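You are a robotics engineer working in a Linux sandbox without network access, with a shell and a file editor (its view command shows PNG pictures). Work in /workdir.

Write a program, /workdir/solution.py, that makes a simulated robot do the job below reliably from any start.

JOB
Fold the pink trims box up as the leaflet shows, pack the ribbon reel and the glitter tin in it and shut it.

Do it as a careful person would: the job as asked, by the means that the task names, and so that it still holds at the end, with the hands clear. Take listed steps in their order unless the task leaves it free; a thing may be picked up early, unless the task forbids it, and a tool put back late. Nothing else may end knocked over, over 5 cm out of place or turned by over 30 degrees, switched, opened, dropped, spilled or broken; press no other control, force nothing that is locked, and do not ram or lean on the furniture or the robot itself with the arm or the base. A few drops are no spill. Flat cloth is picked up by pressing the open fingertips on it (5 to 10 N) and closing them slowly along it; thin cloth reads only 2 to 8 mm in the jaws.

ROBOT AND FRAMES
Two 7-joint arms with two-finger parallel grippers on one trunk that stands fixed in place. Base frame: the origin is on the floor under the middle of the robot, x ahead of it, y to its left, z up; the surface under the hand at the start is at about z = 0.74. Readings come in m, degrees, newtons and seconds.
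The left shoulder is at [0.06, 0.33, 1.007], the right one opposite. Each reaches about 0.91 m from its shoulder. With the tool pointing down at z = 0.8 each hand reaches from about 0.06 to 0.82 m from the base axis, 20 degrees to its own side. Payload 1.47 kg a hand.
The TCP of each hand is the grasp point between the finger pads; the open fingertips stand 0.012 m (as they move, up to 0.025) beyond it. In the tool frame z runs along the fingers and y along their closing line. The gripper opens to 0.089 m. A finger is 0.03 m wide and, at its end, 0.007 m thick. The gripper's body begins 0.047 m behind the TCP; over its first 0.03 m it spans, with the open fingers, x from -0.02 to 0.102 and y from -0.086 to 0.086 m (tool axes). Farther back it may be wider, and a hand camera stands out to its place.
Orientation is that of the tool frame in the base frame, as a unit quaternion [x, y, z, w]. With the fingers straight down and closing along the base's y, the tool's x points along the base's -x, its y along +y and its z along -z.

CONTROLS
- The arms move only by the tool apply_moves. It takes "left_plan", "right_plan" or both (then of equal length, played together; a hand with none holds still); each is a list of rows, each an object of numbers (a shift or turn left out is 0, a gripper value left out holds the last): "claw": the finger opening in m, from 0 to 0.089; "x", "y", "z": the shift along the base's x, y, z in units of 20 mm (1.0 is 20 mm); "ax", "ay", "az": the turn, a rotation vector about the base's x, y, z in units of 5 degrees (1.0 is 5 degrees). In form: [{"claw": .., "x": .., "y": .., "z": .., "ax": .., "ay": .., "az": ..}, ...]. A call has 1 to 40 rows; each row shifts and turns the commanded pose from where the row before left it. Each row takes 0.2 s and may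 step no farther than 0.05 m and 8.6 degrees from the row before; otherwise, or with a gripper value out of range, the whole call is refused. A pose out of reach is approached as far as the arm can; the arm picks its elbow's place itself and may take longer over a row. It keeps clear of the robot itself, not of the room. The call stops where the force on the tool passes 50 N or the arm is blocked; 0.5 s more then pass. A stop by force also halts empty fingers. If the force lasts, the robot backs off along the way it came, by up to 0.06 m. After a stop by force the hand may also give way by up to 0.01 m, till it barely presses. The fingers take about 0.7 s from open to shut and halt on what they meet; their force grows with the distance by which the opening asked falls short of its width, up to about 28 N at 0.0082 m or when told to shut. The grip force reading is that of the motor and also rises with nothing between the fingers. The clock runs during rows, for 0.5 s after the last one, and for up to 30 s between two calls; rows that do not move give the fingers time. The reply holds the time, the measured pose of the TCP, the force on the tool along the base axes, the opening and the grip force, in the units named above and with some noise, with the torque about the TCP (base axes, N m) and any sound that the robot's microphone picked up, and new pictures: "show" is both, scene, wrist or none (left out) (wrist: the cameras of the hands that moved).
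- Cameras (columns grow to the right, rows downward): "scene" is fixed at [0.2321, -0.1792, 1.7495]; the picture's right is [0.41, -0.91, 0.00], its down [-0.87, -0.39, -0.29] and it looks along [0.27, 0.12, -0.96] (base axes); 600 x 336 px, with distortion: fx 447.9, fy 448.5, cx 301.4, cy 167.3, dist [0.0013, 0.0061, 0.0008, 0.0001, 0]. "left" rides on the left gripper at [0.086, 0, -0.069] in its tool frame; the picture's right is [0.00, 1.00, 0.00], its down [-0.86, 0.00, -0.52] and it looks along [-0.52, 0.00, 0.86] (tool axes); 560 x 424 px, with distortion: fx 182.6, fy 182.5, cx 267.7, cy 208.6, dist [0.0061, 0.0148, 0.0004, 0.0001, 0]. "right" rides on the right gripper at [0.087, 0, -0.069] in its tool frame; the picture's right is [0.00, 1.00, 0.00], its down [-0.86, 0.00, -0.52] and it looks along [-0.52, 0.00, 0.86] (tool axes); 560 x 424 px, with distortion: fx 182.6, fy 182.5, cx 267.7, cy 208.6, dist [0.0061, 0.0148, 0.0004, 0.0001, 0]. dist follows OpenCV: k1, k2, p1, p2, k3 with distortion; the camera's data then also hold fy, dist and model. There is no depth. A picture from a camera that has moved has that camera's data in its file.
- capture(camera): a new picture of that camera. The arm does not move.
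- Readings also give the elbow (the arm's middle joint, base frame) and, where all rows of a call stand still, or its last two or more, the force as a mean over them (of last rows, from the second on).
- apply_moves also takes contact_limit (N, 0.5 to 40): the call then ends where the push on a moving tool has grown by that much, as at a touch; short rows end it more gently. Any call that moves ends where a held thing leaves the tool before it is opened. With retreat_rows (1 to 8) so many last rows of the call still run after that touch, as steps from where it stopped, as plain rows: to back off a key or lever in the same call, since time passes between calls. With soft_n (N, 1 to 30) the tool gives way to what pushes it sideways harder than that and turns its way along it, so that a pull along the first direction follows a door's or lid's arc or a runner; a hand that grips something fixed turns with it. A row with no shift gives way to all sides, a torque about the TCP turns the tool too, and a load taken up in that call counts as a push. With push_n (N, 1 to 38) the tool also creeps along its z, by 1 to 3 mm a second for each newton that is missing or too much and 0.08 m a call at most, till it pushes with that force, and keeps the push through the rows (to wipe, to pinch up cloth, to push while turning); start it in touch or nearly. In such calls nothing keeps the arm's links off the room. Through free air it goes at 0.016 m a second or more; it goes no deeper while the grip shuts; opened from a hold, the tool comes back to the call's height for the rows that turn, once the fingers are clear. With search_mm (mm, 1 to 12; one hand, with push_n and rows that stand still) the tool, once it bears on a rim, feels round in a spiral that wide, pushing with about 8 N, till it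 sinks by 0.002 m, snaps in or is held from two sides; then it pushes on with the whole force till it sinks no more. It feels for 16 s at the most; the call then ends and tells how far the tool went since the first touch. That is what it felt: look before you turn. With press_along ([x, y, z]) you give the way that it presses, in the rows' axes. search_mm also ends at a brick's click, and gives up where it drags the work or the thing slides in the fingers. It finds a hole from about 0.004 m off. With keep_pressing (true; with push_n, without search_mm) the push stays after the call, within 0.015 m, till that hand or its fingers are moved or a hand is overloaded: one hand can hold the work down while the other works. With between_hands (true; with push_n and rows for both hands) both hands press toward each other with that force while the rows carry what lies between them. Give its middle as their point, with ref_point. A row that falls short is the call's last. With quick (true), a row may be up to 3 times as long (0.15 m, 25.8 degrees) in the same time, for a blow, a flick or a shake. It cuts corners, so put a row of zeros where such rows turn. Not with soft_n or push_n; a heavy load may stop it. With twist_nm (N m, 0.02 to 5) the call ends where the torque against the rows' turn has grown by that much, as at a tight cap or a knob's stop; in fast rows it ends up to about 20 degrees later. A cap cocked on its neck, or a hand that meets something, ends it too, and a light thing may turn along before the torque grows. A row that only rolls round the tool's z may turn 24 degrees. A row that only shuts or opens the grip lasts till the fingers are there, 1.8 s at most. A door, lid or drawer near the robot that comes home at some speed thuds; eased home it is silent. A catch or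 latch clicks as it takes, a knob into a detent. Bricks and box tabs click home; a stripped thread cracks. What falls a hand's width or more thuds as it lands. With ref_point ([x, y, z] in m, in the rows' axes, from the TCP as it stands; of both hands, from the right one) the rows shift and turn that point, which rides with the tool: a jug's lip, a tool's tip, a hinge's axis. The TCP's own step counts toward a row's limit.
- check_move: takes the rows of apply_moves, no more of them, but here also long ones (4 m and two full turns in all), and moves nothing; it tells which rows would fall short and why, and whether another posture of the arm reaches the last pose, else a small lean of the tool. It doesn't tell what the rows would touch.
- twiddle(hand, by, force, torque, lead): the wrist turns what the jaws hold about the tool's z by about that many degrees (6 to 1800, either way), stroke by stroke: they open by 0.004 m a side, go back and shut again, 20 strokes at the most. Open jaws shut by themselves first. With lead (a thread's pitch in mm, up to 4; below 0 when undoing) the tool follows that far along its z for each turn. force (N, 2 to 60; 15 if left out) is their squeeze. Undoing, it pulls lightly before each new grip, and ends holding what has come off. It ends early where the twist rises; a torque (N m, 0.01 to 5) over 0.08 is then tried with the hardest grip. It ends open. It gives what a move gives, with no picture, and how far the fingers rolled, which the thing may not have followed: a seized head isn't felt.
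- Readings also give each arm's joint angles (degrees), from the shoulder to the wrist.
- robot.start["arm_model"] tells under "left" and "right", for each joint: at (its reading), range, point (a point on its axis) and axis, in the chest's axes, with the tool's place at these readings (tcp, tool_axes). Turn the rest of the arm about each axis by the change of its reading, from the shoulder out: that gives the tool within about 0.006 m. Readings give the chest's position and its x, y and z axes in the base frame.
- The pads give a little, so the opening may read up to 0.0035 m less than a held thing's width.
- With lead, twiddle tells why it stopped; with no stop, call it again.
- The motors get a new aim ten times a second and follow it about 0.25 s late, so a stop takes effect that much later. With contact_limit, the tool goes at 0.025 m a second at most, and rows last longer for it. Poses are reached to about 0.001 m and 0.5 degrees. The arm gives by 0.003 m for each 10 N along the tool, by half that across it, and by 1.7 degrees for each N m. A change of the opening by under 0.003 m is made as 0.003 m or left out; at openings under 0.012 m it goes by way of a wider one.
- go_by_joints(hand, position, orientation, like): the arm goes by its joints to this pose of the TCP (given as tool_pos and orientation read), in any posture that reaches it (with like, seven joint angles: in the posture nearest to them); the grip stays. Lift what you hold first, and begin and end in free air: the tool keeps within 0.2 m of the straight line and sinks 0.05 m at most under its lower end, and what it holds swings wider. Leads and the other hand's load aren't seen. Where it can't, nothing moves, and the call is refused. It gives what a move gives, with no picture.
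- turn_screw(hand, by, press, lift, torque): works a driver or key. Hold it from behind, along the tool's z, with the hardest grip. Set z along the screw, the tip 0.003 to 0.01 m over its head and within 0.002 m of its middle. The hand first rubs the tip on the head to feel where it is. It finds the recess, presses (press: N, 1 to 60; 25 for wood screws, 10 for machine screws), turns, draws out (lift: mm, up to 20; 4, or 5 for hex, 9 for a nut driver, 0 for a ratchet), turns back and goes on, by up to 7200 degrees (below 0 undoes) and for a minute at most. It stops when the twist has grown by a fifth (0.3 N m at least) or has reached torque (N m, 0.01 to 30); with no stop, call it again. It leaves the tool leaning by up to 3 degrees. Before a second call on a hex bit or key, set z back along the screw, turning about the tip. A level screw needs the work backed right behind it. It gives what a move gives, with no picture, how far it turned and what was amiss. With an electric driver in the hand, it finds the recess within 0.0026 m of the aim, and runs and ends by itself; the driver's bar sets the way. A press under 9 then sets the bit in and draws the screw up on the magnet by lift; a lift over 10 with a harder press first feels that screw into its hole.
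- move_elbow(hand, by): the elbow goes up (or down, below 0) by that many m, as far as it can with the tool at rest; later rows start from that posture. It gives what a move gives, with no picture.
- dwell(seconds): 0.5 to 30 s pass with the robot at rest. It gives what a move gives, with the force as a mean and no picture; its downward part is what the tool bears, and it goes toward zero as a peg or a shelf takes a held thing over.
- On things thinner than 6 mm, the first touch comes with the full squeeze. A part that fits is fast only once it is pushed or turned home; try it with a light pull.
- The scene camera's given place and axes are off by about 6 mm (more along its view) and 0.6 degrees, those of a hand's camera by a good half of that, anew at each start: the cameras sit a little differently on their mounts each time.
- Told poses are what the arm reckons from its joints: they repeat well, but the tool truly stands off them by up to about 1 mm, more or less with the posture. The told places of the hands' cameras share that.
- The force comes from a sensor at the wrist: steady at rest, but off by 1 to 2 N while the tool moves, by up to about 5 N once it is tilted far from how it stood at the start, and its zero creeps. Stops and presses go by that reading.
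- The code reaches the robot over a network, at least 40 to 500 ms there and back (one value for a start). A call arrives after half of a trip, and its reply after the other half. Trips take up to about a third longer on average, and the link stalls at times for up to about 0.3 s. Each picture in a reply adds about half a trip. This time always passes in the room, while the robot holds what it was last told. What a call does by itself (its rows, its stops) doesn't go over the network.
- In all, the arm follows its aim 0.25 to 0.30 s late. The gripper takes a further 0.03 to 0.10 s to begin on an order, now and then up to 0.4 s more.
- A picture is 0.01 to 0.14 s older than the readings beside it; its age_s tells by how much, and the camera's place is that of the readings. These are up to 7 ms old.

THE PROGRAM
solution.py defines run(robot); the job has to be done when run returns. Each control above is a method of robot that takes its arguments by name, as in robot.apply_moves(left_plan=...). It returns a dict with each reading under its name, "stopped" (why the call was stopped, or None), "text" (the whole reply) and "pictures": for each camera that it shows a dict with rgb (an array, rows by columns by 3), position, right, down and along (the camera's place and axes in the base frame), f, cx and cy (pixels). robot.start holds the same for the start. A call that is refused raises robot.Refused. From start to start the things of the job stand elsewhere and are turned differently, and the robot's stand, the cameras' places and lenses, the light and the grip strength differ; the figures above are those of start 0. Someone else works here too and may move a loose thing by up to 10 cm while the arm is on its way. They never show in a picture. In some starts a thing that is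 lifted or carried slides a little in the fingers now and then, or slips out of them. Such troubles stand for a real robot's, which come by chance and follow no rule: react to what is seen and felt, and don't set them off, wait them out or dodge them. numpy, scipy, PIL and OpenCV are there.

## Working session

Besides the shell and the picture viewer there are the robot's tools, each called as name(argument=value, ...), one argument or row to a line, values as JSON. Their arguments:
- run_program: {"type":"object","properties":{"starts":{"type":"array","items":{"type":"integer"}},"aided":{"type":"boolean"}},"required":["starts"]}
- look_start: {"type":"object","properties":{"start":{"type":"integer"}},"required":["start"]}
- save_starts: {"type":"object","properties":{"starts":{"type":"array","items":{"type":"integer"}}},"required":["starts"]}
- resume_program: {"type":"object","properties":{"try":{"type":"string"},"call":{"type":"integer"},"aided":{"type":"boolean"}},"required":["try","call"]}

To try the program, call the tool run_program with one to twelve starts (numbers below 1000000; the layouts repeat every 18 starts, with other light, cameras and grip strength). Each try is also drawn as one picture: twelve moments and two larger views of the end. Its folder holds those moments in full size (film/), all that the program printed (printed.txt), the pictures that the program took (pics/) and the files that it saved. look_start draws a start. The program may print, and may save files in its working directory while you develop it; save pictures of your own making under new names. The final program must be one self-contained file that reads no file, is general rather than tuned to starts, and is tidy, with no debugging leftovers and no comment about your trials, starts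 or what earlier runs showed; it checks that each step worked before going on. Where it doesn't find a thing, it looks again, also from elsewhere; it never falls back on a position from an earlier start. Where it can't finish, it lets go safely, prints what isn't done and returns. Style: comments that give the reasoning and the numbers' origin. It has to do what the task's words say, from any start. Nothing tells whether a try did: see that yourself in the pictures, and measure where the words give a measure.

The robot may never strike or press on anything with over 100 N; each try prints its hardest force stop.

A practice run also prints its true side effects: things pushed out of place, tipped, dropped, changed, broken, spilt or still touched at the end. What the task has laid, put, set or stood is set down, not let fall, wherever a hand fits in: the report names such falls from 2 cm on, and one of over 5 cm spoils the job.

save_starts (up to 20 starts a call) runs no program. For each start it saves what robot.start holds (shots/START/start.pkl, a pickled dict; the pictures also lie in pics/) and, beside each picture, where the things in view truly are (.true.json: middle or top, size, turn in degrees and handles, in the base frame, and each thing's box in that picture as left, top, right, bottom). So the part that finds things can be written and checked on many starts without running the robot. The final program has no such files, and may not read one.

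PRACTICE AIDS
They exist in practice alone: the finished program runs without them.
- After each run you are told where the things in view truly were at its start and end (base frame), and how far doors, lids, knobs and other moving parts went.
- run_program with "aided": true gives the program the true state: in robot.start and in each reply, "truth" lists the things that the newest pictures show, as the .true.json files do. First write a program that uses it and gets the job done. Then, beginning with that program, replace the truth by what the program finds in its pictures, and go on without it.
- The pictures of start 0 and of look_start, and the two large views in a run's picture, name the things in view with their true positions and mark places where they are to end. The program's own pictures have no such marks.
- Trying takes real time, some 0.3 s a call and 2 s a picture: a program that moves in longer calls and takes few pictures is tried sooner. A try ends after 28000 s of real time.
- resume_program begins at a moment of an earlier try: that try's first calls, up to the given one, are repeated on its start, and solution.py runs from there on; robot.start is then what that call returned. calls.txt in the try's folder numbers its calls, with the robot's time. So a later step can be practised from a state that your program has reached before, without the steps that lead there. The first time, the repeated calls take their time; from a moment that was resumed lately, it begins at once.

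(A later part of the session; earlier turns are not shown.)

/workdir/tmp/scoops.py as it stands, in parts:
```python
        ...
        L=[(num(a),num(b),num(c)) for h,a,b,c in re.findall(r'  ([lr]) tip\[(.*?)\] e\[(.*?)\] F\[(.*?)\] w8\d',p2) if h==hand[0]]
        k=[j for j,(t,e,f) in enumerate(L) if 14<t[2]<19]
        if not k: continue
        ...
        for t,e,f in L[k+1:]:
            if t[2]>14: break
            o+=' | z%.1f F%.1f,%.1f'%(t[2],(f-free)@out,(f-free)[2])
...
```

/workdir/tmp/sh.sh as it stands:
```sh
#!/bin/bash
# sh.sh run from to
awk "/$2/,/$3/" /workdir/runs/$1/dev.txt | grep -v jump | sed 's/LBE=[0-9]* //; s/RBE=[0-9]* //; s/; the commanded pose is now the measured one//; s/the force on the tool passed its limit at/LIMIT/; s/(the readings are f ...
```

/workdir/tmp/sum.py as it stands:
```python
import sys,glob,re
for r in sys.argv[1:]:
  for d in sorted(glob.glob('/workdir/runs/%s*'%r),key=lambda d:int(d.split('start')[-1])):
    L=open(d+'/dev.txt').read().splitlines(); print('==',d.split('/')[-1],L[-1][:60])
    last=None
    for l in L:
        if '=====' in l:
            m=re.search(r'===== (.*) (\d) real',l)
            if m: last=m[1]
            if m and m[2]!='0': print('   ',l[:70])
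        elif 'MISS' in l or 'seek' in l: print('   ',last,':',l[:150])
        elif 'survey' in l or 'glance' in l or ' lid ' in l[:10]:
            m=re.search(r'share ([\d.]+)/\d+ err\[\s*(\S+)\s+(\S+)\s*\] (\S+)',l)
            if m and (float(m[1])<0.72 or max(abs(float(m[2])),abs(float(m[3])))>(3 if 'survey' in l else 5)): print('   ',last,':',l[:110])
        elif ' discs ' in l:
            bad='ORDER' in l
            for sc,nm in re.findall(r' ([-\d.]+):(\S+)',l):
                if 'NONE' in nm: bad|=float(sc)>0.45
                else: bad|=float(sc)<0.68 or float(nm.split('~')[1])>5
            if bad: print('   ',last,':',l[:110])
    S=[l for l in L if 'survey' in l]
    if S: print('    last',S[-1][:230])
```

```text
truly, at the start (base frame, m): pink trims box middle [0.339, -0.089, 0.741], turned 174.0 degrees; ribbon reel middle [0.481, 0.186, 0.755], turned 104.0 degrees; pink trims box inside top [0.339, -0.09, 0.743], turned 174.0 degrees; glitter tin middle [0.393, 0.165, 0.754], turned 104.0 degrees; ribbon board middle [0.437, 0.175, 0.743], turned 104.0 degrees; pink trims box left side middle [0.457, -0.101, 0.741], turned to -0.0 degrees (shut 90.0, open 0.0); pink trims box front wall middle [0.349, 0.009, 0.741], turned to -0.0 degrees (shut 90.0, open 0.0); pink trims box left front ear middle [0.467, -0.004, 0.741], turned to -0.0 degrees (shut 90.0, open 0.0); pink trims box wall top middle [0.353, 0.039, 0.741], turned to -0.0 degrees (shut 90.0, open 0.0); pink trims box back wall middle [0.329, -0.186, 0.741], turned to -0.0 degrees (shut 90.0, open 0.0); pink trims box left back ear middle [0.446, -0.198, 0.741], turned to 0.0 degrees (shut 90.0, open 0.0); pink trims box inner wall middle [0.356, 0.068, 0.741], turned to -0.0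 degrees (shut 90.0, open 0.0); pink trims box right side middle [0.222, -0.076, 0.741], turned to -0.0 degrees (shut 90.0, open 0.0); pink trims box right front ear middle [0.232, 0.021, 0.741], turned to -0.0 degrees (shut 90.0, open 0.0); pink trims box right back ear middle [0.211, -0.173, 0.741], turned to 0.0 degrees (shut 90.0, open 0.0); pink trims box lid middle [0.319, -0.279, 0.741], turned to 0.0 degrees (shut 90.0, open 0.0)
truly, at the end (base frame, m): pink trims box middle [0.341, -0.09, 0.741], turned 174.0 degrees; ribbon reel middle [0.481, 0.186, 0.755], turned 104.0 degrees; pink trims box inside top [0.34, -0.091, 0.743], turned 174.0 degrees; glitter tin middle [0.393, 0.165, 0.754], turned 104.0 degrees; pink trims box lid flap middle [0.31, -0.368, 0.741], turned to 0.0 degrees (shut 90.0, open 0.0); ribbon board middle [0.437, 0.175, 0.743], turned 104.0 degrees; pink trims box inner wall middle [0.358, 0.067, 0.742], turned to -0.0 degrees (shut 90.0, open 0.0); pink trims box right lid wing middle [0.213, -0.271, 0.742], turned to 0.0 degrees (shut 90.0, open 0.0); pink trims box lid middle [0.32, -0.28, 0.741], turned to -0.0 degrees (shut 90.0, open 0.0); pink trims box wall top middle [0.354, 0.038, 0.742], turned to -0.0 degrees (shut 90.0, open 0.0); pink trims box right front ear middle [0.254, 0.018, 0.767], turned to -0.0 degrees (shut 90.0, open 0.0); pink trims box left lid wing middle [0.426, -0.295, 0.742], turned to 0.0 degrees (shut 90.0, open 0.0); pink trims box front wall middle [0.351, 0.008, 0.742], turned to 0.0 degrees (shut 90.0, open 0.0); pink trims box left front ear middle [0.448, -0.003, 0.767], turned to 0.0 degrees (shut 90.0, open 0.0); pink trims box right back ear middle [0.233, -0.176, 0.767], turned to 0.0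 degrees (shut 90.0, open 0.0)
truly, parts that move: pink trims box left side turns from 90 (shut) to 0 (open) degrees: -0 at the start, -0 to 130.4 on the way, 77.2 at the end; pink trims box front wall turns from 90 (shut) to 0 (open) degrees: -0 at the start, -0 to -0 on the way, 0 at the end; pink trims box left front ear turns from 90 (shut) to 0 (open) degrees: -0 at the start, -0 to -0 on the way, 0 at the end; pink trims box wall top turns from 90 (shut) to 0 (open) degrees: -0 at the start, -0 to -0 on the way, -0 at the end; pink trims box back wall turns from 90 (shut) to 0 (open) degrees: -0 at the start, -0 to 0.1 on the way, 0 at the end; pink trims box left back ear turns from 90 (shut) to 0 (open) degrees: 0 at the start, 0 to 0.1 on the way, 0.1 at the end; pink trims box inner wall turns from 90 (shut) to 0 (open) degrees: -0 at the start, -0 to -0 on the way, -0 at the end; pink trims box right side turns from 90 (shut) to 0 (open) degrees: -0 at the start, -0 to 129 on the way, 76.2 at the end
Stopped: dev stop. Not done: fold in the right front ear; fold in the right back ear; fold in the left front ear; fold in the left back ear; raise the front wall; roll the inner wall over; press the tabs into their slots; fold up the right lid wing; fold up the left lid wing; fold up the lid flap; pack the ribbon reel; pack the glitter tin; shut the lid.

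start 108: the program ran to its end; ended at 188 s after 81 calls; force stops 0; side effects: none; picture: runs/064_start108/film.png
truly, at the start (base frame, m): pink trims box middle [0.537, -0.191, 0.741], turned 168.0 degrees; ribbon reel middle [0.443, 0.145, 0.755], turned -130.0 degrees; pink trims box inside top [0.536, -0.193, 0.743], turned 168.0 degrees; glitter tin middle [0.512, 0.087, 0.754], turned -130.0 degrees; pink trims box back wall middle [0.516, -0.287, 0.741], turned to -0.0 degrees (shut 90.0, open 0.0); pink trims box right back ear middle [0.401, -0.261, 0.741], turned to 0.0 degrees (shut 90.0, open 0.0); pink trims box right side middle [0.421, -0.166, 0.741], turned to -0.0 degrees (shut 90.0, open 0.0); pink trims box lid middle [0.496, -0.378, 0.741], turned to 0.0 degrees (shut 90.0, open 0.0); pink trims box right lid wing middle [0.391, -0.358, 0.741], turned to 0.0 degrees (shut 90.0, open 0.0); pink trims box left back ear middle [0.631, -0.312, 0.741], turned to 0.0 degrees (shut 90.0, open 0.0); pink trims box front wall middle [0.558, -0.095, 0.741], turned to -0.0 degrees (shut 90.0, open 0.0); pink trims box left side middle [0.652, -0.216, 0.741], turned to -0.0 degrees (shut 90.0, open 0.0); pink trims box right front ear middle [0.442, -0.071, 0.741], turned to -0.0 degrees (shut 90.0, open 0.0); pink trims box left lid wing middle [0.6, -0.404, 0.741], turned to 0.0 degrees (shut 90.0, open 0.0); ribbon board middle [0.477, 0.116, 0.743], turned -130.0 degrees; pink trims box lid flap middle [0.477, -0.465, 0.741], turned to 0.0 degrees (shut 90.0, open 0.0)
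truly, at the end (base frame, m): pink trims box middle [0.541, -0.195, 0.741], turned 167.0 degrees; ribbon reel middle [0.443, 0.145, 0.755], turned -130.0 degrees; pink trims box inside top [0.54, -0.196, 0.743], turned 167.0 degrees; glitter tin middle [0.512, 0.087, 0.754], turned -130.0 degrees; pink trims box right lid wing middle [0.393, -0.36, 0.742], turned to 0.0 degrees (shut 90.0, open 0.0); pink trims box lid flap middle [0.478, -0.467, 0.741], turned to 0.0 degrees (shut 90.0, open 0.0); ribbon board middle [0.477, 0.116, 0.743], turned -130.0 degrees; pink trims box lid middle [0.498, -0.381, 0.742], turned to -0.0 degrees (shut 90.0, open 0.0); pink trims box right back ear middle [0.423, -0.268, 0.767], turned to 0.1 degrees (shut 90.0, open 0.0)
truly, parts that move: pink trims box back wall turns from 90 (shut) to 0 (open) degrees: -0 at the start, -0 to 0.2 on the way, 0 at the end; pink trims box right back ear turns from 90 (shut) to 0 (open) degrees: 0 at the start, 0 to 0.1 on the way, 0.1 at the end; pink trims box right side turns from 90 (shut) to 0 (open) degrees: -0 at the start, -0 to 127.1 on the way, 75 at the end; pink trims box lid turns from 90 (shut) to 0 (open) degrees: 0 at the start, -0.2 to 0 on the way, -0 at the end; pink trims box right lid wing turns from 90 (shut) to 0 (open) degrees: 0 at the start, 0 to 0 on the way, 0 at the end; pink trims box left back ear turns from 90 (shut) to 0 (open) degrees: 0 at the start, 0 to 0.1 on the way, 0.1 at the end; pink trims box front wall turns from 90 (shut) to 0 (open) degrees: -0 at the start, -0 to 0.2 on the way, 0.1 at the end; pink trims box left side turns from 90 (shut) to 0 (open) degrees: -0 at the start, -0 to 131.2 on the way, 77.7 at the end
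Stopped: dev stop. Not done: fold in the right front ear; fold in the right back ear; fold in the left front ear; fold in the left back ear; raise the front wall; roll the inner wall over; press the tabs into their slots; fold up the right lid wing; fold up the left lid wing; fold up the lid flap; pack the ribbon reel; pack the glitter tin; shut the lid.

start 109: the program ran to its end; ended at 202 s after 82 calls; force stops 0; side effects: none; picture: runs/064_start109/film.png
truly, at the start (base frame, m): pink trims box middle [0.593, -0.159, 0.741], turned 144.0 degrees; ribbon reel middle [0.617, 0.14, 0.755], turned 53.0 degrees; pink trims box inside top [0.592, -0.16, 0.743], turned 144.0 degrees; glitter tin middle [0.545, 0.194, 0.754], turned 53.0 degrees; ribbon board middle [0.581, 0.167, 0.743], turned 53.0 degrees; pink trims box right lid wing middle [0.393, -0.253, 0.741], turned to 0.0 degrees (shut 90.0, open 0.0); pink trims box right back ear middle [0.441, -0.169, 0.741], turned to 0.0 degrees (shut 90.0, open 0.0); pink trims box right front ear middle [0.555, -0.011, 0.741], turned to -0.0 degrees (shut 90.0, open 0.0); pink trims box lid middle [0.481, -0.314, 0.741], turned to -0.0 degrees (shut 90.0, open 0.0); pink trims box back wall middle [0.536, -0.238, 0.741], turned to -0.0 degrees (shut 90.0, open 0.0); pink trims box lid flap middle [0.429, -0.385, 0.741], turned to 0.0 degrees (shut 90.0, open 0.0); pink trims box right side middle [0.498, -0.089, 0.741], turned to -0.0 degrees (shut 90.0, open 0.0); pink trims box left lid wing middle [0.566, -0.379, 0.741], turned to 0.0 degrees (shut 90.0, open 0.0); pink trims box inner wall middle [0.686, -0.031, 0.741], turned to -0.0 degrees (shut 90.0, open 0.0); pink trims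 box left back ear middle [0.632, -0.307, 0.741], turned to 0.0 degrees (shut 90.0, open 0.0); pink trims box wall top middle [0.669, -0.055, 0.741], turned to -0.0 degrees (shut 90.0, open 0.0)
truly, at the end (base frame, m): pink trims box middle [0.597, -0.161, 0.741], turned 143.0 degrees; ribbon reel middle [0.617, 0.14, 0.755], turned 53.0 degrees; pink trims box inside top [0.596, -0.162, 0.743], turned 143.0 degrees; glitter tin middle [0.545, 0.194, 0.754], turned 53.0 degrees; pink trims box lid flap middle [0.428, -0.385, 0.741], turned to -0.0 degrees (shut 90.0, open 0.0); ribbon board middle [0.581, 0.167, 0.743], turned 53.0 degrees; pink trims box right lid wing middle [0.394, -0.252, 0.742], turned to 0.0 degrees (shut 90.0, open 0.0); pink trims box lid middle [0.482, -0.314, 0.742], turned to -0.0 degrees (shut 90.0, open 0.0); pink trims box left lid wing middle [0.565, -0.381, 0.742], turned to 0.0 degrees (shut 90.0, open 0.0)
truly, parts that move: pink trims box right lid wing turns from 90 (shut) to 0 (open) degrees: 0 at the start, 0 to 0 on the way, 0 at the end; pink trims box right back ear turns from 90 (shut) to 0 (open) degrees: 0 at the start, 0 to 0 on the way, 0 at the end; pink trims box right front ear turns from 90 (shut) to 0 (open) degrees: -0 at the start, -0 to -0 on the way, 0 at the end; pink trims box lid turns from 90 (shut) to 0 (open) degrees: -0 at the start, -0.1 to -0 on the way, -0 at the end; pink trims box back wall turns from 90 (shut) to 0 (open) degrees: -0 at the start, -0 to 0.1 on the way, 0 at the end; pink trims box lid flap turns from 90 (shut) to 0 (open) degrees: 0 at the start, 0 to 0 on the way, -0 at the end; pink trims box right side turns from 90 (shut) to 0 (open) degrees: -0 at the start, -0 to 126.7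 on the way, 74.7 at the end; pink trims box left lid wing turns from 90 (shut) to 0 (open) degrees: 0 at the start, 0 to 0 on the way, 0 at the end
Stopped: dev stop. Not done: fold in the right front ear; fold in the right back ear; fold in the left front ear; fold in the left back ear; raise the front wall; roll the inner wall over; press the tabs into their slots; fold up the right lid wing; fold up the left lid wing; fold up the lid flap; pack the ribbon reel; pack the glitter tin; shut the lid.

start 110: the program ran to its end; ended at 188 s after 83 calls; force stops 0; side effects: none; picture: runs/064_start110/film.png
truly, at the start (base frame, m): pink trims box middle [0.459, -0.156, 0.741], turned 169.0 degrees; ribbon reel middle [0.476, 0.114, 0.755], turned -115.0 degrees; pink trims box inside top [0.458, -0.157, 0.743], turned 169.0 degrees; glitter tin middle [0.557, 0.076, 0.754], turned -115.0 degrees; ribbon board middle [0.517, 0.095, 0.743], turned -115.0 degrees; pink trims box inner wall middle [0.488, -0.001, 0.741], turned to -0.0 degrees (shut 90.0, open 0.0); pink trims box back wall middle [0.44, -0.252, 0.741], turned to -0.0 degrees (shut 90.0, open 0.0); pink trims box wall top middle [0.483, -0.03, 0.741], turned to -0.0 degrees (shut 90.0, open 0.0); pink trims box right side middle [0.343, -0.133, 0.741], turned to -0.0 degrees (shut 90.0, open 0.0); pink trims box right back ear middle [0.325, -0.229, 0.741], turned to 0.0 degrees (shut 90.0, open 0.0); pink trims box right front ear middle [0.361, -0.038, 0.741], turned to -0.0 degrees (shut 90.0, open 0.0); pink trims box front wall middle [0.477, -0.059, 0.741], turned to -0.0 degrees (shut 90.0, open 0.0); pink trims box left side middle [0.575, -0.178, 0.741],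 turned to -0.0 degrees (shut 90.0, open 0.0); pink trims box left back ear middle [0.556, -0.273, 0.741], turned to 0.0 degrees (shut 90.0, open 0.0); pink trims box lid middle [0.423, -0.343, 0.741], turned to 0.0 degrees (shut 90.0, open 0.0); pink trims box right lid wing middle [0.317, -0.327, 0.741], turned to 0.0 degrees (shut 90.0, open 0.0)
truly, at the end (base frame, m): pink trims box middle [0.462, -0.158, 0.741], turned 169.0 degrees; ribbon reel middle [0.476, 0.114, 0.755], turned -115.0 degrees; pink trims box inside top [0.462, -0.159, 0.743], turned 169.0 degrees; glitter tin middle [0.557, 0.076, 0.754], turned -115.0 degrees; pink trims box lid flap middle [0.409, -0.432, 0.741], turned to 0.0 degrees (shut 90.0, open 0.0); pink trims box right lid wing middle [0.32, -0.328, 0.742], turned to 0.0 degrees (shut 90.0, open 0.0); pink trims box lid middle [0.426, -0.346, 0.742], turned to -0.0 degrees (shut 90.0, open 0.0); pink trims box right back ear middle [0.347, -0.235, 0.767], turned to 0.1 degrees (shut 90.0, open 0.0); ribbon board middle [0.517, 0.095, 0.743], turned -115.0 degrees; pink trims box left lid wing middle [0.531, -0.369, 0.742], turned to -0.0 degrees (shut 90.0, open 0.0); pink trims box back wall middle [0.444, -0.254, 0.742], turned to 0.0 degrees (shut 90.0, open 0.0)
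truly, parts that move: pink trims box inner wall turns from 90 (shut) to 0 (open) degrees: -0 at the start, -0 to -0 on the way, -0 at the end; pink trims box back wall turns from 90 (shut) to 0 (open) degrees: -0 at the start, -0 to 0.2 on the way, 0 at the end; pink trims box wall top turns from 90 (shut) to 0 (open) degrees: -0 at the start, -0 to -0 on the way, -0 at the end; pink trims box right side turns from 90 (shut) to 0 (open) degrees: -0 at the start, -0 to 126.7 on the way, 74.8 at the end; pink trims box right back ear turns from 90 (shut) to 0 (open) degrees: 0 at the start, 0 to 0.1 on the way, 0.1 at the end; pink trims box right front ear turns from 90 (shut) to 0 (open) degrees: -0 at the start, -0 to -0 on the way, -0 at the end; pink trims box front wall turns from 90 (shut) to 0 (open) degrees: -0 at the start, -0 to -0 on the way, 0 at the end; pink trims box left side turns from 90 (shut) to 0 (open) degrees: -0 at the start, -0 to 130.3 on the way, 77.1 at the end
Stopped: dev stop. Not done: fold in the right front ear; fold in the right back ear; fold in the left front ear; fold in the left back ear; raise the front wall; roll the inner wall over; press the tabs into their slots; fold up the right lid wing; fold up the left lid wing; fold up the lid flap; pack the ribbon reel; pack the glitter tin; shut the lid.

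start 111: the program ran to its end; ended at 201 s after 85 calls; force stops 0; side effects: none; picture: runs/064_start111/film.png
truly, at the start (base frame, m): pink trims box middle [0.529, -0.085, 0.741], turned -147.0 degrees; ribbon reel middle [0.619, 0.218, 0.755], turned 68.0 degrees; pink trims box inside top [0.53, -0.087, 0.743], turned -147.0 degrees; glitter tin middle [0.535, 0.252, 0.754], turned 68.0 degrees; pink trims box right side middle [0.429, -0.149, 0.741], turned to -0.0 degrees (shut 90.0, open 0.0); pink trims box right front ear middle [0.377, -0.067, 0.741], turned to -0.0 degrees (shut 90.0, open 0.0); pink trims box right back ear middle [0.482, -0.231, 0.741], turned to 0.0 degrees (shut 90.0, open 0.0); pink trims box front wall middle [0.476, -0.002, 0.741], turned to -0.0 degrees (shut 90.0, open 0.0); pink trims box back wall middle [0.582, -0.168, 0.741], turned to -0.0 degrees (shut 90.0, open 0.0); pink trims box wall top middle [0.46, 0.023, 0.741], turned to -0.0 degrees (shut 90.0, open 0.0); pink trims box inner wall middle [0.444, 0.048, 0.741], turned to -0.0 degrees (shut 90.0, open 0.0); ribbon board middle [0.577, 0.235, 0.743], turned 68.0 degrees; pink trims box right lid wing middle [0.543, -0.307, 0.741], turned to 0.0 degrees (shut 90.0, open 0.0); pink trims box left side middle [0.628, -0.021, 0.741], turned to -0.0 degrees (shut 90.0, open 0.0); pink trims box lid middle [0.632, -0.246, 0.741], turned to 0.0 degrees (shut 90.0, open 0.0); pink trims box left front ear middle [0.575, 0.061, 0.741], turned to -0.0 degrees (shut 90.0, open 0.0)
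truly, at the end (base frame, m): pink trims box middle [0.528, -0.085, 0.741], turned -147.0 degrees; ribbon reel middle [0.619, 0.218, 0.755], turned 68.0 degrees; pink trims box inside top [0.529, -0.086, 0.743], turned -147.0 degrees; glitter tin middle [0.535, 0.252, 0.754], turned 68.0 degrees; ribbon board middle [0.577, 0.235, 0.743], turned 68.0 degrees; pink trims box inner wall middle [0.442, 0.047, 0.742], turned to -0.0 degrees (shut 90.0, open 0.0); pink trims box wall top middle [0.458, 0.023, 0.742], turned to -0.0 degrees (shut 90.0, open 0.0); pink trims box left front ear middle [0.557, 0.05, 0.767], turned to 0.0 degrees (shut 90.0, open 0.0)
truly, parts that move: pink trims box right side turns from 90 (shut) to 0 (open) degrees: -0 at the start, -0 to 129.3 on the way, 76.3 at the end; pink trims box right front ear turns from 90 (shut) to 0 (open) degrees: -0 at the start, -0 to -0 on the way, -0 at the end; pink trims box right back ear turns from 90 (shut) to 0 (open) degrees: 0 at the start, 0 to 0 on the way, 0 at the end; pink trims box front wall turns from 90 (shut) to 0 (open) degrees: -0 at the start, -0 to -0 on the way, 0 at the end; pink trims box back wall turns from 90 (shut) to 0 (open) degrees: -0 at the start, -0 to 0.1 on the way, 0 at the end; pink trims box wall top turns from 90 (shut) to 0 (open) degrees: -0 at the start, -0 to -0 on the way, -0 at the end; pink trims box inner wall turns from 90 (shut) to 0 (open) degrees: -0 at the start, -0 to -0 on the way, -0 at the end; pink trims box right lid wing turns from 90 (shut) to 0 (open) degrees: 0 at the start, 0 to 0 on the way, 0 at the end
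Stopped: dev stop. Not done: fold in the right front ear; fold in the right back ear; fold in the left front ear; fold in the left back ear; raise the front wall; roll the inner wall over; press the tabs into their slots; fold up the right lid wing; fold up the left lid wing; fold up the lid flap; pack the ribbon reel; pack the glitter tin; shut the lid.

start 117: the program ran to its end; ended at 283 s after 123 calls; force stops 0; side effects: none; picture: runs/064_start117/film.png
truly, at the start (base frame, m): pink trims box middle [0.664, -0.196, 0.741], turned 168.0 degrees; ribbon reel middle [0.541, 0.086, 0.755], turned 130.0 degrees; pink trims box inside top [0.663, -0.198, 0.743], turned 168.0 degrees; glitter tin middle [0.472, 0.028, 0.754], turned 130.0 degrees; ribbon board middle [0.507, 0.057, 0.743], turned 130.0 degrees; pink trims box right back ear middle [0.528, -0.267, 0.741], turned to 0.0 degrees (shut 90.0, open 0.0); pink trims box right front ear middle [0.569, -0.076, 0.741], turned to -0.0 degrees (shut 90.0, open 0.0); pink trims box right lid wing middle [0.518, -0.364, 0.741], turned to 0.0 degrees (shut 90.0, open 0.0); pink trims box right side middle [0.548, -0.171, 0.741], turned to -0.0 degrees (shut 90.0, open 0.0); pink trims box inner wall middle [0.697, -0.042, 0.741], turned to -0.0 degrees (shut 90.0, open 0.0); pink trims box wall top middle [0.691, -0.071, 0.741], turned to -0.0 degrees (shut 90.0, open 0.0); pink trims box back wall middle [0.643, -0.292, 0.741], turned to -0.0 degrees (shut 90.0, open 0.0); pink trims box lid middle [0.624, -0.383, 0.741], turned to 0.0 degrees (shut 90.0, open 0.0); pink trims box front wall middle [0.685, -0.1, 0.741], turned to -0.0 degrees (shut 90.0, open 0.0)
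truly, at the end (base frame, m): pink trims box middle [0.522, -0.241, 0.741], turned 180.0 degrees; ribbon reel middle [0.541, 0.086, 0.755], turned 130.0 degrees; pink trims box inside top [0.522, -0.243, 0.743], turned 180.0 degrees; glitter tin middle [0.472, 0.028, 0.754], turned 130.0 degrees; pink trims box right lid wing middle [0.414, -0.435, 0.742], turned to 0.0 degrees (shut 90.0, open 0.0); pink trims box right back ear middle [0.423, -0.338, 0.767], turned to 0.0 degrees (shut 90.0, open 0.0); pink trims box lid flap middle [0.521, -0.521, 0.742], turned to 0.0 degrees (shut 90.0, open 0.0); pink trims box lid middle [0.521, -0.433, 0.742], turned to -0.0 degrees (shut 90.0, open 0.0); pink trims box right side middle [0.424, -0.241, 0.767], turned to 75.6 degrees (shut 90.0, open 0.0); pink trims box back wall middle [0.521, -0.34, 0.742], turned to 0.0 degrees (shut 90.0, open 0.0); ribbon board middle [0.507, 0.057, 0.743], turned 130.0 degrees
truly, parts that move: pink trims box right back ear turns from 90 (shut) to 0 (open) degrees: 0 at the start, 0 to 0 on the way, 0 at the end; pink trims box right front ear turns from 90 (shut) to 0 (open) degrees: -0 at the start, -0 to -0 on the way, -0 at the end; pink trims box right lid wing turns from 90 (shut) to 0 (open) degrees: 0 at the start, 0 to 0 on the way, 0 at the end; pink trims box right side turns from 90 (shut) to 0 (open) degrees: -0 at the start, -0 to 128.1 on the way, 75.6 at the end; pink trims box inner wall turns from 90 (shut) to 0 (open) degrees: -0 at the start, -0 to -0 on the way, 0 at the end; pink trims box wall top turns from 90 (shut) to 0 (open) degrees: -0 at the start, -0 to -0 on the way, -0 at the end; pink trims box back wall turns from 90 (shut) to 0 (open) degrees: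 -0 at the start, -0.6 to 0.1 on the way, 0 at the end; pink trims box lid turns from 90 (shut) to 0 (open) degrees: 0 at the start, -0.1 to 0.2 on the way, -0 at the end
Stopped: dev stop. Not done: fold in the right front ear; fold in the right back ear; fold in the left front ear; fold in the left back ear; raise the front wall; roll the inner wall over; press the tabs into their slots; fold up the right lid wing; fold up the left lid wing; fold up the lid flap; pack the ribbon reel; pack the glitter tin; shut the lid.
```

```bash
cd /workdir; python tmp/sum.py 064 | grep -v "^    last" | cut -c1-200; python tmp/scoops.py 064 | cut -c1-150; grep -h "calib" runs/064*/dev.txt
```

```text
== 064_start101 #98 ===== end real 312 sim 231
== 064_start102 #115 ===== end real 376 sim 261
    find the box : #3 seek leaflet [ 787.1 -119.     8.9] 0.32
    find the box : #5 seek leaflet [ 600.4 -200.5   -6.1] 0.54
    #87 ===== fold up the left side 1 real 280 sim 195
== 064_start103 #81 ===== end real 241 sim 180
== 064_start104 #83 ===== end real 277 sim 226
    fold up a side : #31 glance 479 -197 219.0 share 0.68/94 err[ 1.1 -0.6] -0.2
== 064_start105 #110 ===== end real 342 sim 261
    #54 ===== fold up a side 1 real 162 sim 124
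== 064_start106 #96 ===== end real 314 sim 236
== 064_start107 #83 ===== end real 267 sim 197
== 064_start108 #81 ===== end real 246 sim 188
== 064_start109 #82 ===== end real 285 sim 202
== 064_start110 #83 ===== end real 277 sim 188
== 064_start111 #85 ===== end real 289 sim 201
== 064_start117 #123 ===== end real 369 sim 283
    #54 ===== fold up a side 1 real 163 sim 125
ok   064 102  up a side 0 l +1 +1  | z6.0 F-0.2,0.5 | z6.0 F0.1,0.1 | z5.9 F-0.4,1.7 | z5.3 F6.6,3.1
ok   064 117  left side 0 r +1 -1  | z6.1 F-0.5,-0.3 | z5.8 F-0.1,1.4 | z7.2 F6.8,0.0
#20 calib 606 -119 191.2 share 0.98/1206 err[-0.7  0.3] -0.2 | 
#26 calib 427 -142 175.0 share 0.98/1176 err[-1.  -0.4] -0.3 | 
#20 calib 448 -211 173.5 share 0.98/1231 err[0.4 0.8] -0.1 | 
#20 calib 480 -197 219.1 share 0.97/1216 err[ 0.1 -0.1] -0.1 | 
#20 calib 505 -177 146.9 share 0.98/1234 err[1.7 0. ] 0.1 | 
#20 calib 576 -259 181.6 share 0.98/1280 err[-0.2  0.4] -0.1 | 
#20 calib 339 -88 173.9 share 0.98/1222 err[ 0.2 -0.5] -0.1 | 
#20 calib 538 -191 167.5 share 0.97/1238 err[-1.2 -0.5] -0.2 | 
#20 calib 594 -159 144.0 share 0.98/1222 err[-0.4 -0.2] 0.0 | 
#20 calib 459 -156 169.2 share 0.98/1243 err[0.  0.2] -0.1 | 
#20 calib 529 -85 212.9 share 0.96/1208 err[-0.3  0.3] 0.3 | 
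#20 calib 664 -197 167.8 share 0.99/1292 err[-0.8  0.4] -0.2 | 
```

```bash
cd /workdir; sed -i 's/if 14<t\[2\]<19/if 11.5<t[2]<19/; s/if t\[2\]>14: break/if t[2]>11.4: break/' tmp/scoops.py; python tmp/scoops.py 064 | cut -c1-150; tmp/sh.sh 064_start105 "fold up a side 0" "a side 1"; tmp/sh.sh 064_start117 "fold up a side 0" "a side 1" | tail -12; tmp/sh.sh 064_start102 "left side 0" "left side 1" | tail -12
```

```text
ok   064 101  up a side 0 l +1 +1  | z5.6 F-0.1,0.0 | z5.5 F0.5,1.7 | z5.2 F4.5,1.6
ok   064 101  left side 0 r +1 -1  | z6.2 F-0.1,0.0 | z5.7 F0.7,2.6 | z5.6 F5.1,0.4
ok   064 102  up a side 0 l +1 +1  | z6.0 F-0.2,0.5 | z6.0 F0.1,0.1 | z5.9 F-0.4,1.7 | z5.3 F6.6,3.1
FAIL 064 102  left side 0 r +1 +1  | z6.1 F-0.6,0.9 | z7.1 F6.3,-0.3
ok   064 102  left side 1 r +1 -1  | z5.9 F0.1,0.2 | z5.8 F0.6,1.1 | z6.5 F7.7,-0.2
ok   064 103  up a side 0 l +1 +1  | z5.7 F0.3,1.1 | z5.2 F5.4,1.0
ok   064 103  left side 0 r +1 +1  | z6.0 F0.0,0.0 | z5.4 F0.4,0.8 | z5.4 F0.4,1.1 | z5.9 F7.0,-0.4
ok   064 104  up a side 0 l +1 -1  | z5.9 F-0.8,1.3 | z6.0 F3.6,1.7 | z5.9 F4.7,1.4
ok   064 104  left side 0 l -1 +1  | z6.0 F-0.3,0.6 | z5.9 F-0.4,1.9 | z5.4 F4.3,2.6 | z5.3 F5.1,2.2
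FAIL 064 105  up a side 0 l +1 +1  | z5.7 F0.2,0.6 | z5.6 F-0.2,1.7 | z5.4 F4.8,2.1
ok   064 105  up a side 1 l +1 +1  | z5.9 F0.0,-0.1 | z5.8 F-0.8,1.2 | z5.4 F3.9,1.4 | z5.5 F6.0,2.3
ok   064 105  left side 0 r +1 +1  | z5.7 F0.3,0.2 | z5.7 F0.1,0.0 | z5.3 F-0.3,3.3 | z6.5 F7.6,0.0
ok   064 106  up a side 0 l -1 -1  | z7.4 F0.4,2.8 | z7.3 F3.8,2.8 | z7.2 F5.2,3.1
ok   064 106  left side 0 r +1 -1  | z6.6 F-0.8,1.4 | z7.4 F6.2,-0.4
ok   064 107  up a side 0 l -1 -1  | z6.1 F0.5,0.4 | z5.9 F1.3,2.7 | z5.8 F4.1,1.0 | z5.7 F4.4,1.6
ok   064 107  left side 0 r +1 -1  | z5.8 F0.1,0.5 | z5.7 F-0.1,2.2 | z7.1 F7.8,-0.2
ok   064 108  up a side 0 l +1 +1  | z6.2 F0.0,0.1 | z6.2 F-0.2,1.3 | z5.4 F5.0,3.7
ok   064 108  left side 0 r -1 -1  | z6.0 F0.5,0.8 | z6.0 F0.6,1.4 | z7.7 F9.7,-0.2
ok   064 109  up a side 0 l +1 +1  | z6.1 F0.0,0.4 | z5.4 F0.1,0.4 | z5.1 F-0.4,1.0 | z4.5 F7.5,3.1
ok   064 109  left side 0 r +1 -1  | z6.4 F-0.1,0.8 | z5.7 F0.0,2.8 | z6.3 F6.2,0.0
ok   064 110  up a side 0 l +1 +1  | z5.7 F-0.2,0.4 | z5.8 F-0.2,0.0 | z5.6 F-0.8,1.7 | z5.4 F5.1,3.7
ok   064 110  left side 0 r -1 -1  | z5.6 F-0.4,0.4 | z5.6 F0.0,0.1 | z5.4 F0.3,1.3 | z6.2 F7.1,-0.3
ok   064 111  up a side 0 l +1 +1  | z5.6 F0.4,0.4 | z5.5 F-0.2,1.6 | z5.3 F3.8,1.2 | z5.3 F5.3,1.4
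ok   064 111  left side 0 l +1 +1  | z6.0 F0.0,0.3 | z5.5 F0.1,0.7 | z5.5 F0.2,1.8 | z5.3 F4.0,0.5 | z5.3 F4.5,0.8
FAIL 064 117  up a side 0 l +1 +1  | z6.5 F-0.2,0.1 | z6.1 F-0.2,2.6 | z5.8 F5.5,4.1
ok   064 117  up a side 1 l +1 +1  | z6.2 F0.1,1.8 | z5.8 F5.8,1.7
ok   064 117  left side 0 r +1 -1  | z6.1 F-0.5,-0.3 | z5.8 F-0.1,1.4 | z7.2 F6.8,0.0
#27 ===== fold up a side 0 real 76 sim 61
#27 plan left hinge[91.5 25. ] along[0. 1.] cam[0. 1.] score 22 spare 35 hold [-30.   0.   3.] z[ 69.  -0. -72.] x[-51. -71. -49.]
#29   r tip[ 12.8 465.4 217.5] e[-0.4  0.2 -0.2] F[-0.8 -0.2  0. ] w0
#31 glance 504 -176 147.3 share 0.80/121 err[ 2.5 -0.3] 0.5
#32   r tip[-20.    6.6  74.9] e[-0.1 -0.4  0. ] F[-0.4 -0.4 -0.2] w0
#33   r tip[-20.3   7.1  16. ] e[-0.4  0.1  0.2] F[-0.4 -0.7 -0.4] w0
#34   r tip[-20.3   7.2  10.4] e[-0.5  0.3 -5.6] F[ 5.3  7.  22.5] w0
#35   r tip[-20.1   7.3  10.3] e[-2.7 -3.6  0.1] F[-1.  -0.8 18.4] w0
#37 glance 505 -176 147.2 share 0.86/62 err[ 2.  -1.2] 0.5
#38   l tip[107.5  28.8  83.1] e[ 0.1 -0.1  0.2] F[0.1 0.3 0.1] w89
#39   l tip[110.3  28.8  60.6] e[0.1 0.  0.3] F[0.2 0.1 0.4] w89
#40   l tip[110.6  28.5  13.6] e[ 0.4 -0.3  0.3] F[-0.1  0.4  0.4] w89
#41   l tip[108.   28.7   5.7] e[-0.4 -0.   0. ] F[0.1 0.6 1. ] w89
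#42   l tip[108.   28.6   5.6] e[-0.3 -0.1  0.7] F[-0.3  0.1  2.1] w89
#43   l tip[99.4 28.3  5.4] e[ 2.  -0.5  0.1] F[ 4.7 -1.   2.5] w89
#44   l tip[20.8 24.9 55. ] e[-0.  -0.  -0.1] F[0.1 0.3 0.1] w89
#46   l tip[73.9 24.9 56.9] e[-0.  -0.   0.3] F[0.1 0.4 0.4] w89
#47   l tip[ 74.   24.7 127.1] e[ 0.1 -0.3 -0.4] F[-0.2  0.3 -0.1] w89
#49   r tip[-16.1  12.   99.4] e[  3.9   4.1 -12.8] F[ 0.  -0.9 -0.5] w0
#52   r tip[ 14.1 465.7 230. ] e[0.2 0.1 0.1] F[-0.1 -0.1 -0.6] w89
#54 survey 506 -179 147.7 share 0.99/409 err[1.8 0.1] 0.3 | RS=6/6 | best 10:583 0:568 20:521
#54 ===== fold up a side 1 real 162 sim 124
#39   l tip[110.5 -21.   60.6] e[0.2 0.1 0.3] F[0.1 0.2 0.4] w89
#40   l tip[110.6 -20.7  13.8] e[0.4 0.4 0.5] F[-0.2  0.3  0.3] w89
#41   l tip[107.8 -21.3   6.5] e[-0.4 -0.2  0.8] F[-0.4 -0.1  0.4] w89
#42   l tip[108.6 -21.2   6.1] e[0.4 0.  1.1] F[-0.4 -0.3  2.9] w89
#43   l tip[100.9 -20.2   5.8] e[3.4 1.1 0.2] F[ 5.3 -1.1  4.4] w89
#44   l tip[ 21.3 -25.   54.1] e[ 0.5 -0.1 -1. ] F[-0.3  0.   0.1] w89
#46   l tip[ 73.8 -24.8  56.3] e[ 0.   0.2 -0.3] F[-0.2 -0.   0.3] w89
#47   l tip[ 73.9 -24.9 126.9] e[ 0.   0.1 -1.2] F[-0.5 -0.2 -0.2] w89
#49   r tip[-33.2  -7.5  93.7] e[  5.6   2.4 -18.1] F[-0.4  0.   0.4] w0
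#52   r tip[339.4 445.2 230. ] e[0.2 0.6 0.1] F[-0.2  0.1  0.5] w89
#54 survey 669 -198 167.6 share 0.99/409 err[-0.8  0.5] -0.0 | RS=-/2 | best 0:509 10:462 20:383
#54 ===== fold up a side 1 real 163 sim 125
#72   r tip[-106.9  -29.2  111.8] e[ 0.4 -0.4  0.2] F[-0.3  0.1 -0.1] w89
#73   r tip[-110.8  -28.9   59.9] e[-0.6 -0.2 -0.5] F[-0.9  0.1  0.2] w89
#74   r tip[-109.9  -28.8   13.7] e[ 0.3 -0.1  0.3] F[-0.3  0.2  0.1] w89
#75   r tip[-108.3  -28.8    6.1] e[ 0.  -0.1  0.3] F[0.3 0.2 1. ] w89
#76   r tip[-100.7  -28.7    7.1] e[-3.2  0.1  1.3] F[-6.6 -0.2 -0.2] w89
#77   r tip[-20.1 -25.4  55.5] e[ 0.9 -0.3  0.3] F[-0.2  0.1  0.2] w89
#79   r tip[-73.8 -25.2  56.4] e[ 0.1 -0.1  0. ] F[-0.2 -0.   0. ] w89
#80   r tip[-73.5 -24.7 127.2] e[ 0.4  0.3 -0.4] F[-0.3  0.1 -0.4] w89
#82   l tip[19.7 -5.8 99.5] e[  2.8  -3.5 -13. ] F[-0.2 -0.7  2.1] w0
#85   l tip[ 172.6 -478.   229.5] e[-0.3  0.6 -0.4] F[-0.1 -0.3  0.3] w89
#87 survey 429 -142 174.8 share 0.95/388 err[-0.6 -0.6] -0.1 | RS=77/77 | best 0:1980 10:1920 20:1889
#87 ===== fold up the left side 1 real 280 sim 195
```

```bash
cd /workdir; ls; ls src; wc -l src/*.py; cat solution.py; ls runs | tail -20
```

```text
__pycache__
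mont.py
old
ops.py
pics
runs
shots
solution.py
src
src_062
start0
tmp
vis.py
xl.py
__pycache__
a_geom.py
b_arm.py
b_sight.py
c_rig.py
d_plan.py
devlog.py
e_moves.py
f_bench.py
g_job.py
   184 src/a_geom.py
   107 src/b_arm.py
   379 src/b_sight.py
   142 src/c_rig.py
   156 src/d_plan.py
   103 src/devlog.py
   180 src/e_moves.py
   319 src/f_bench.py
   359 src/g_job.py
  1929 total
import sys; sys.path.insert(0,'/workdir/src')
from g_job import *
Dev.tries=4; Dev.stop='ear'
063_start16
063_start17
063_start3
063_start5
063_start6
063_start7
063_start8
063_start9
064_start101
064_start102
064_start103
064_start104
064_start105
064_start106
064_start107
064_start108
064_start109
064_start110
064_start111
064_start117
```

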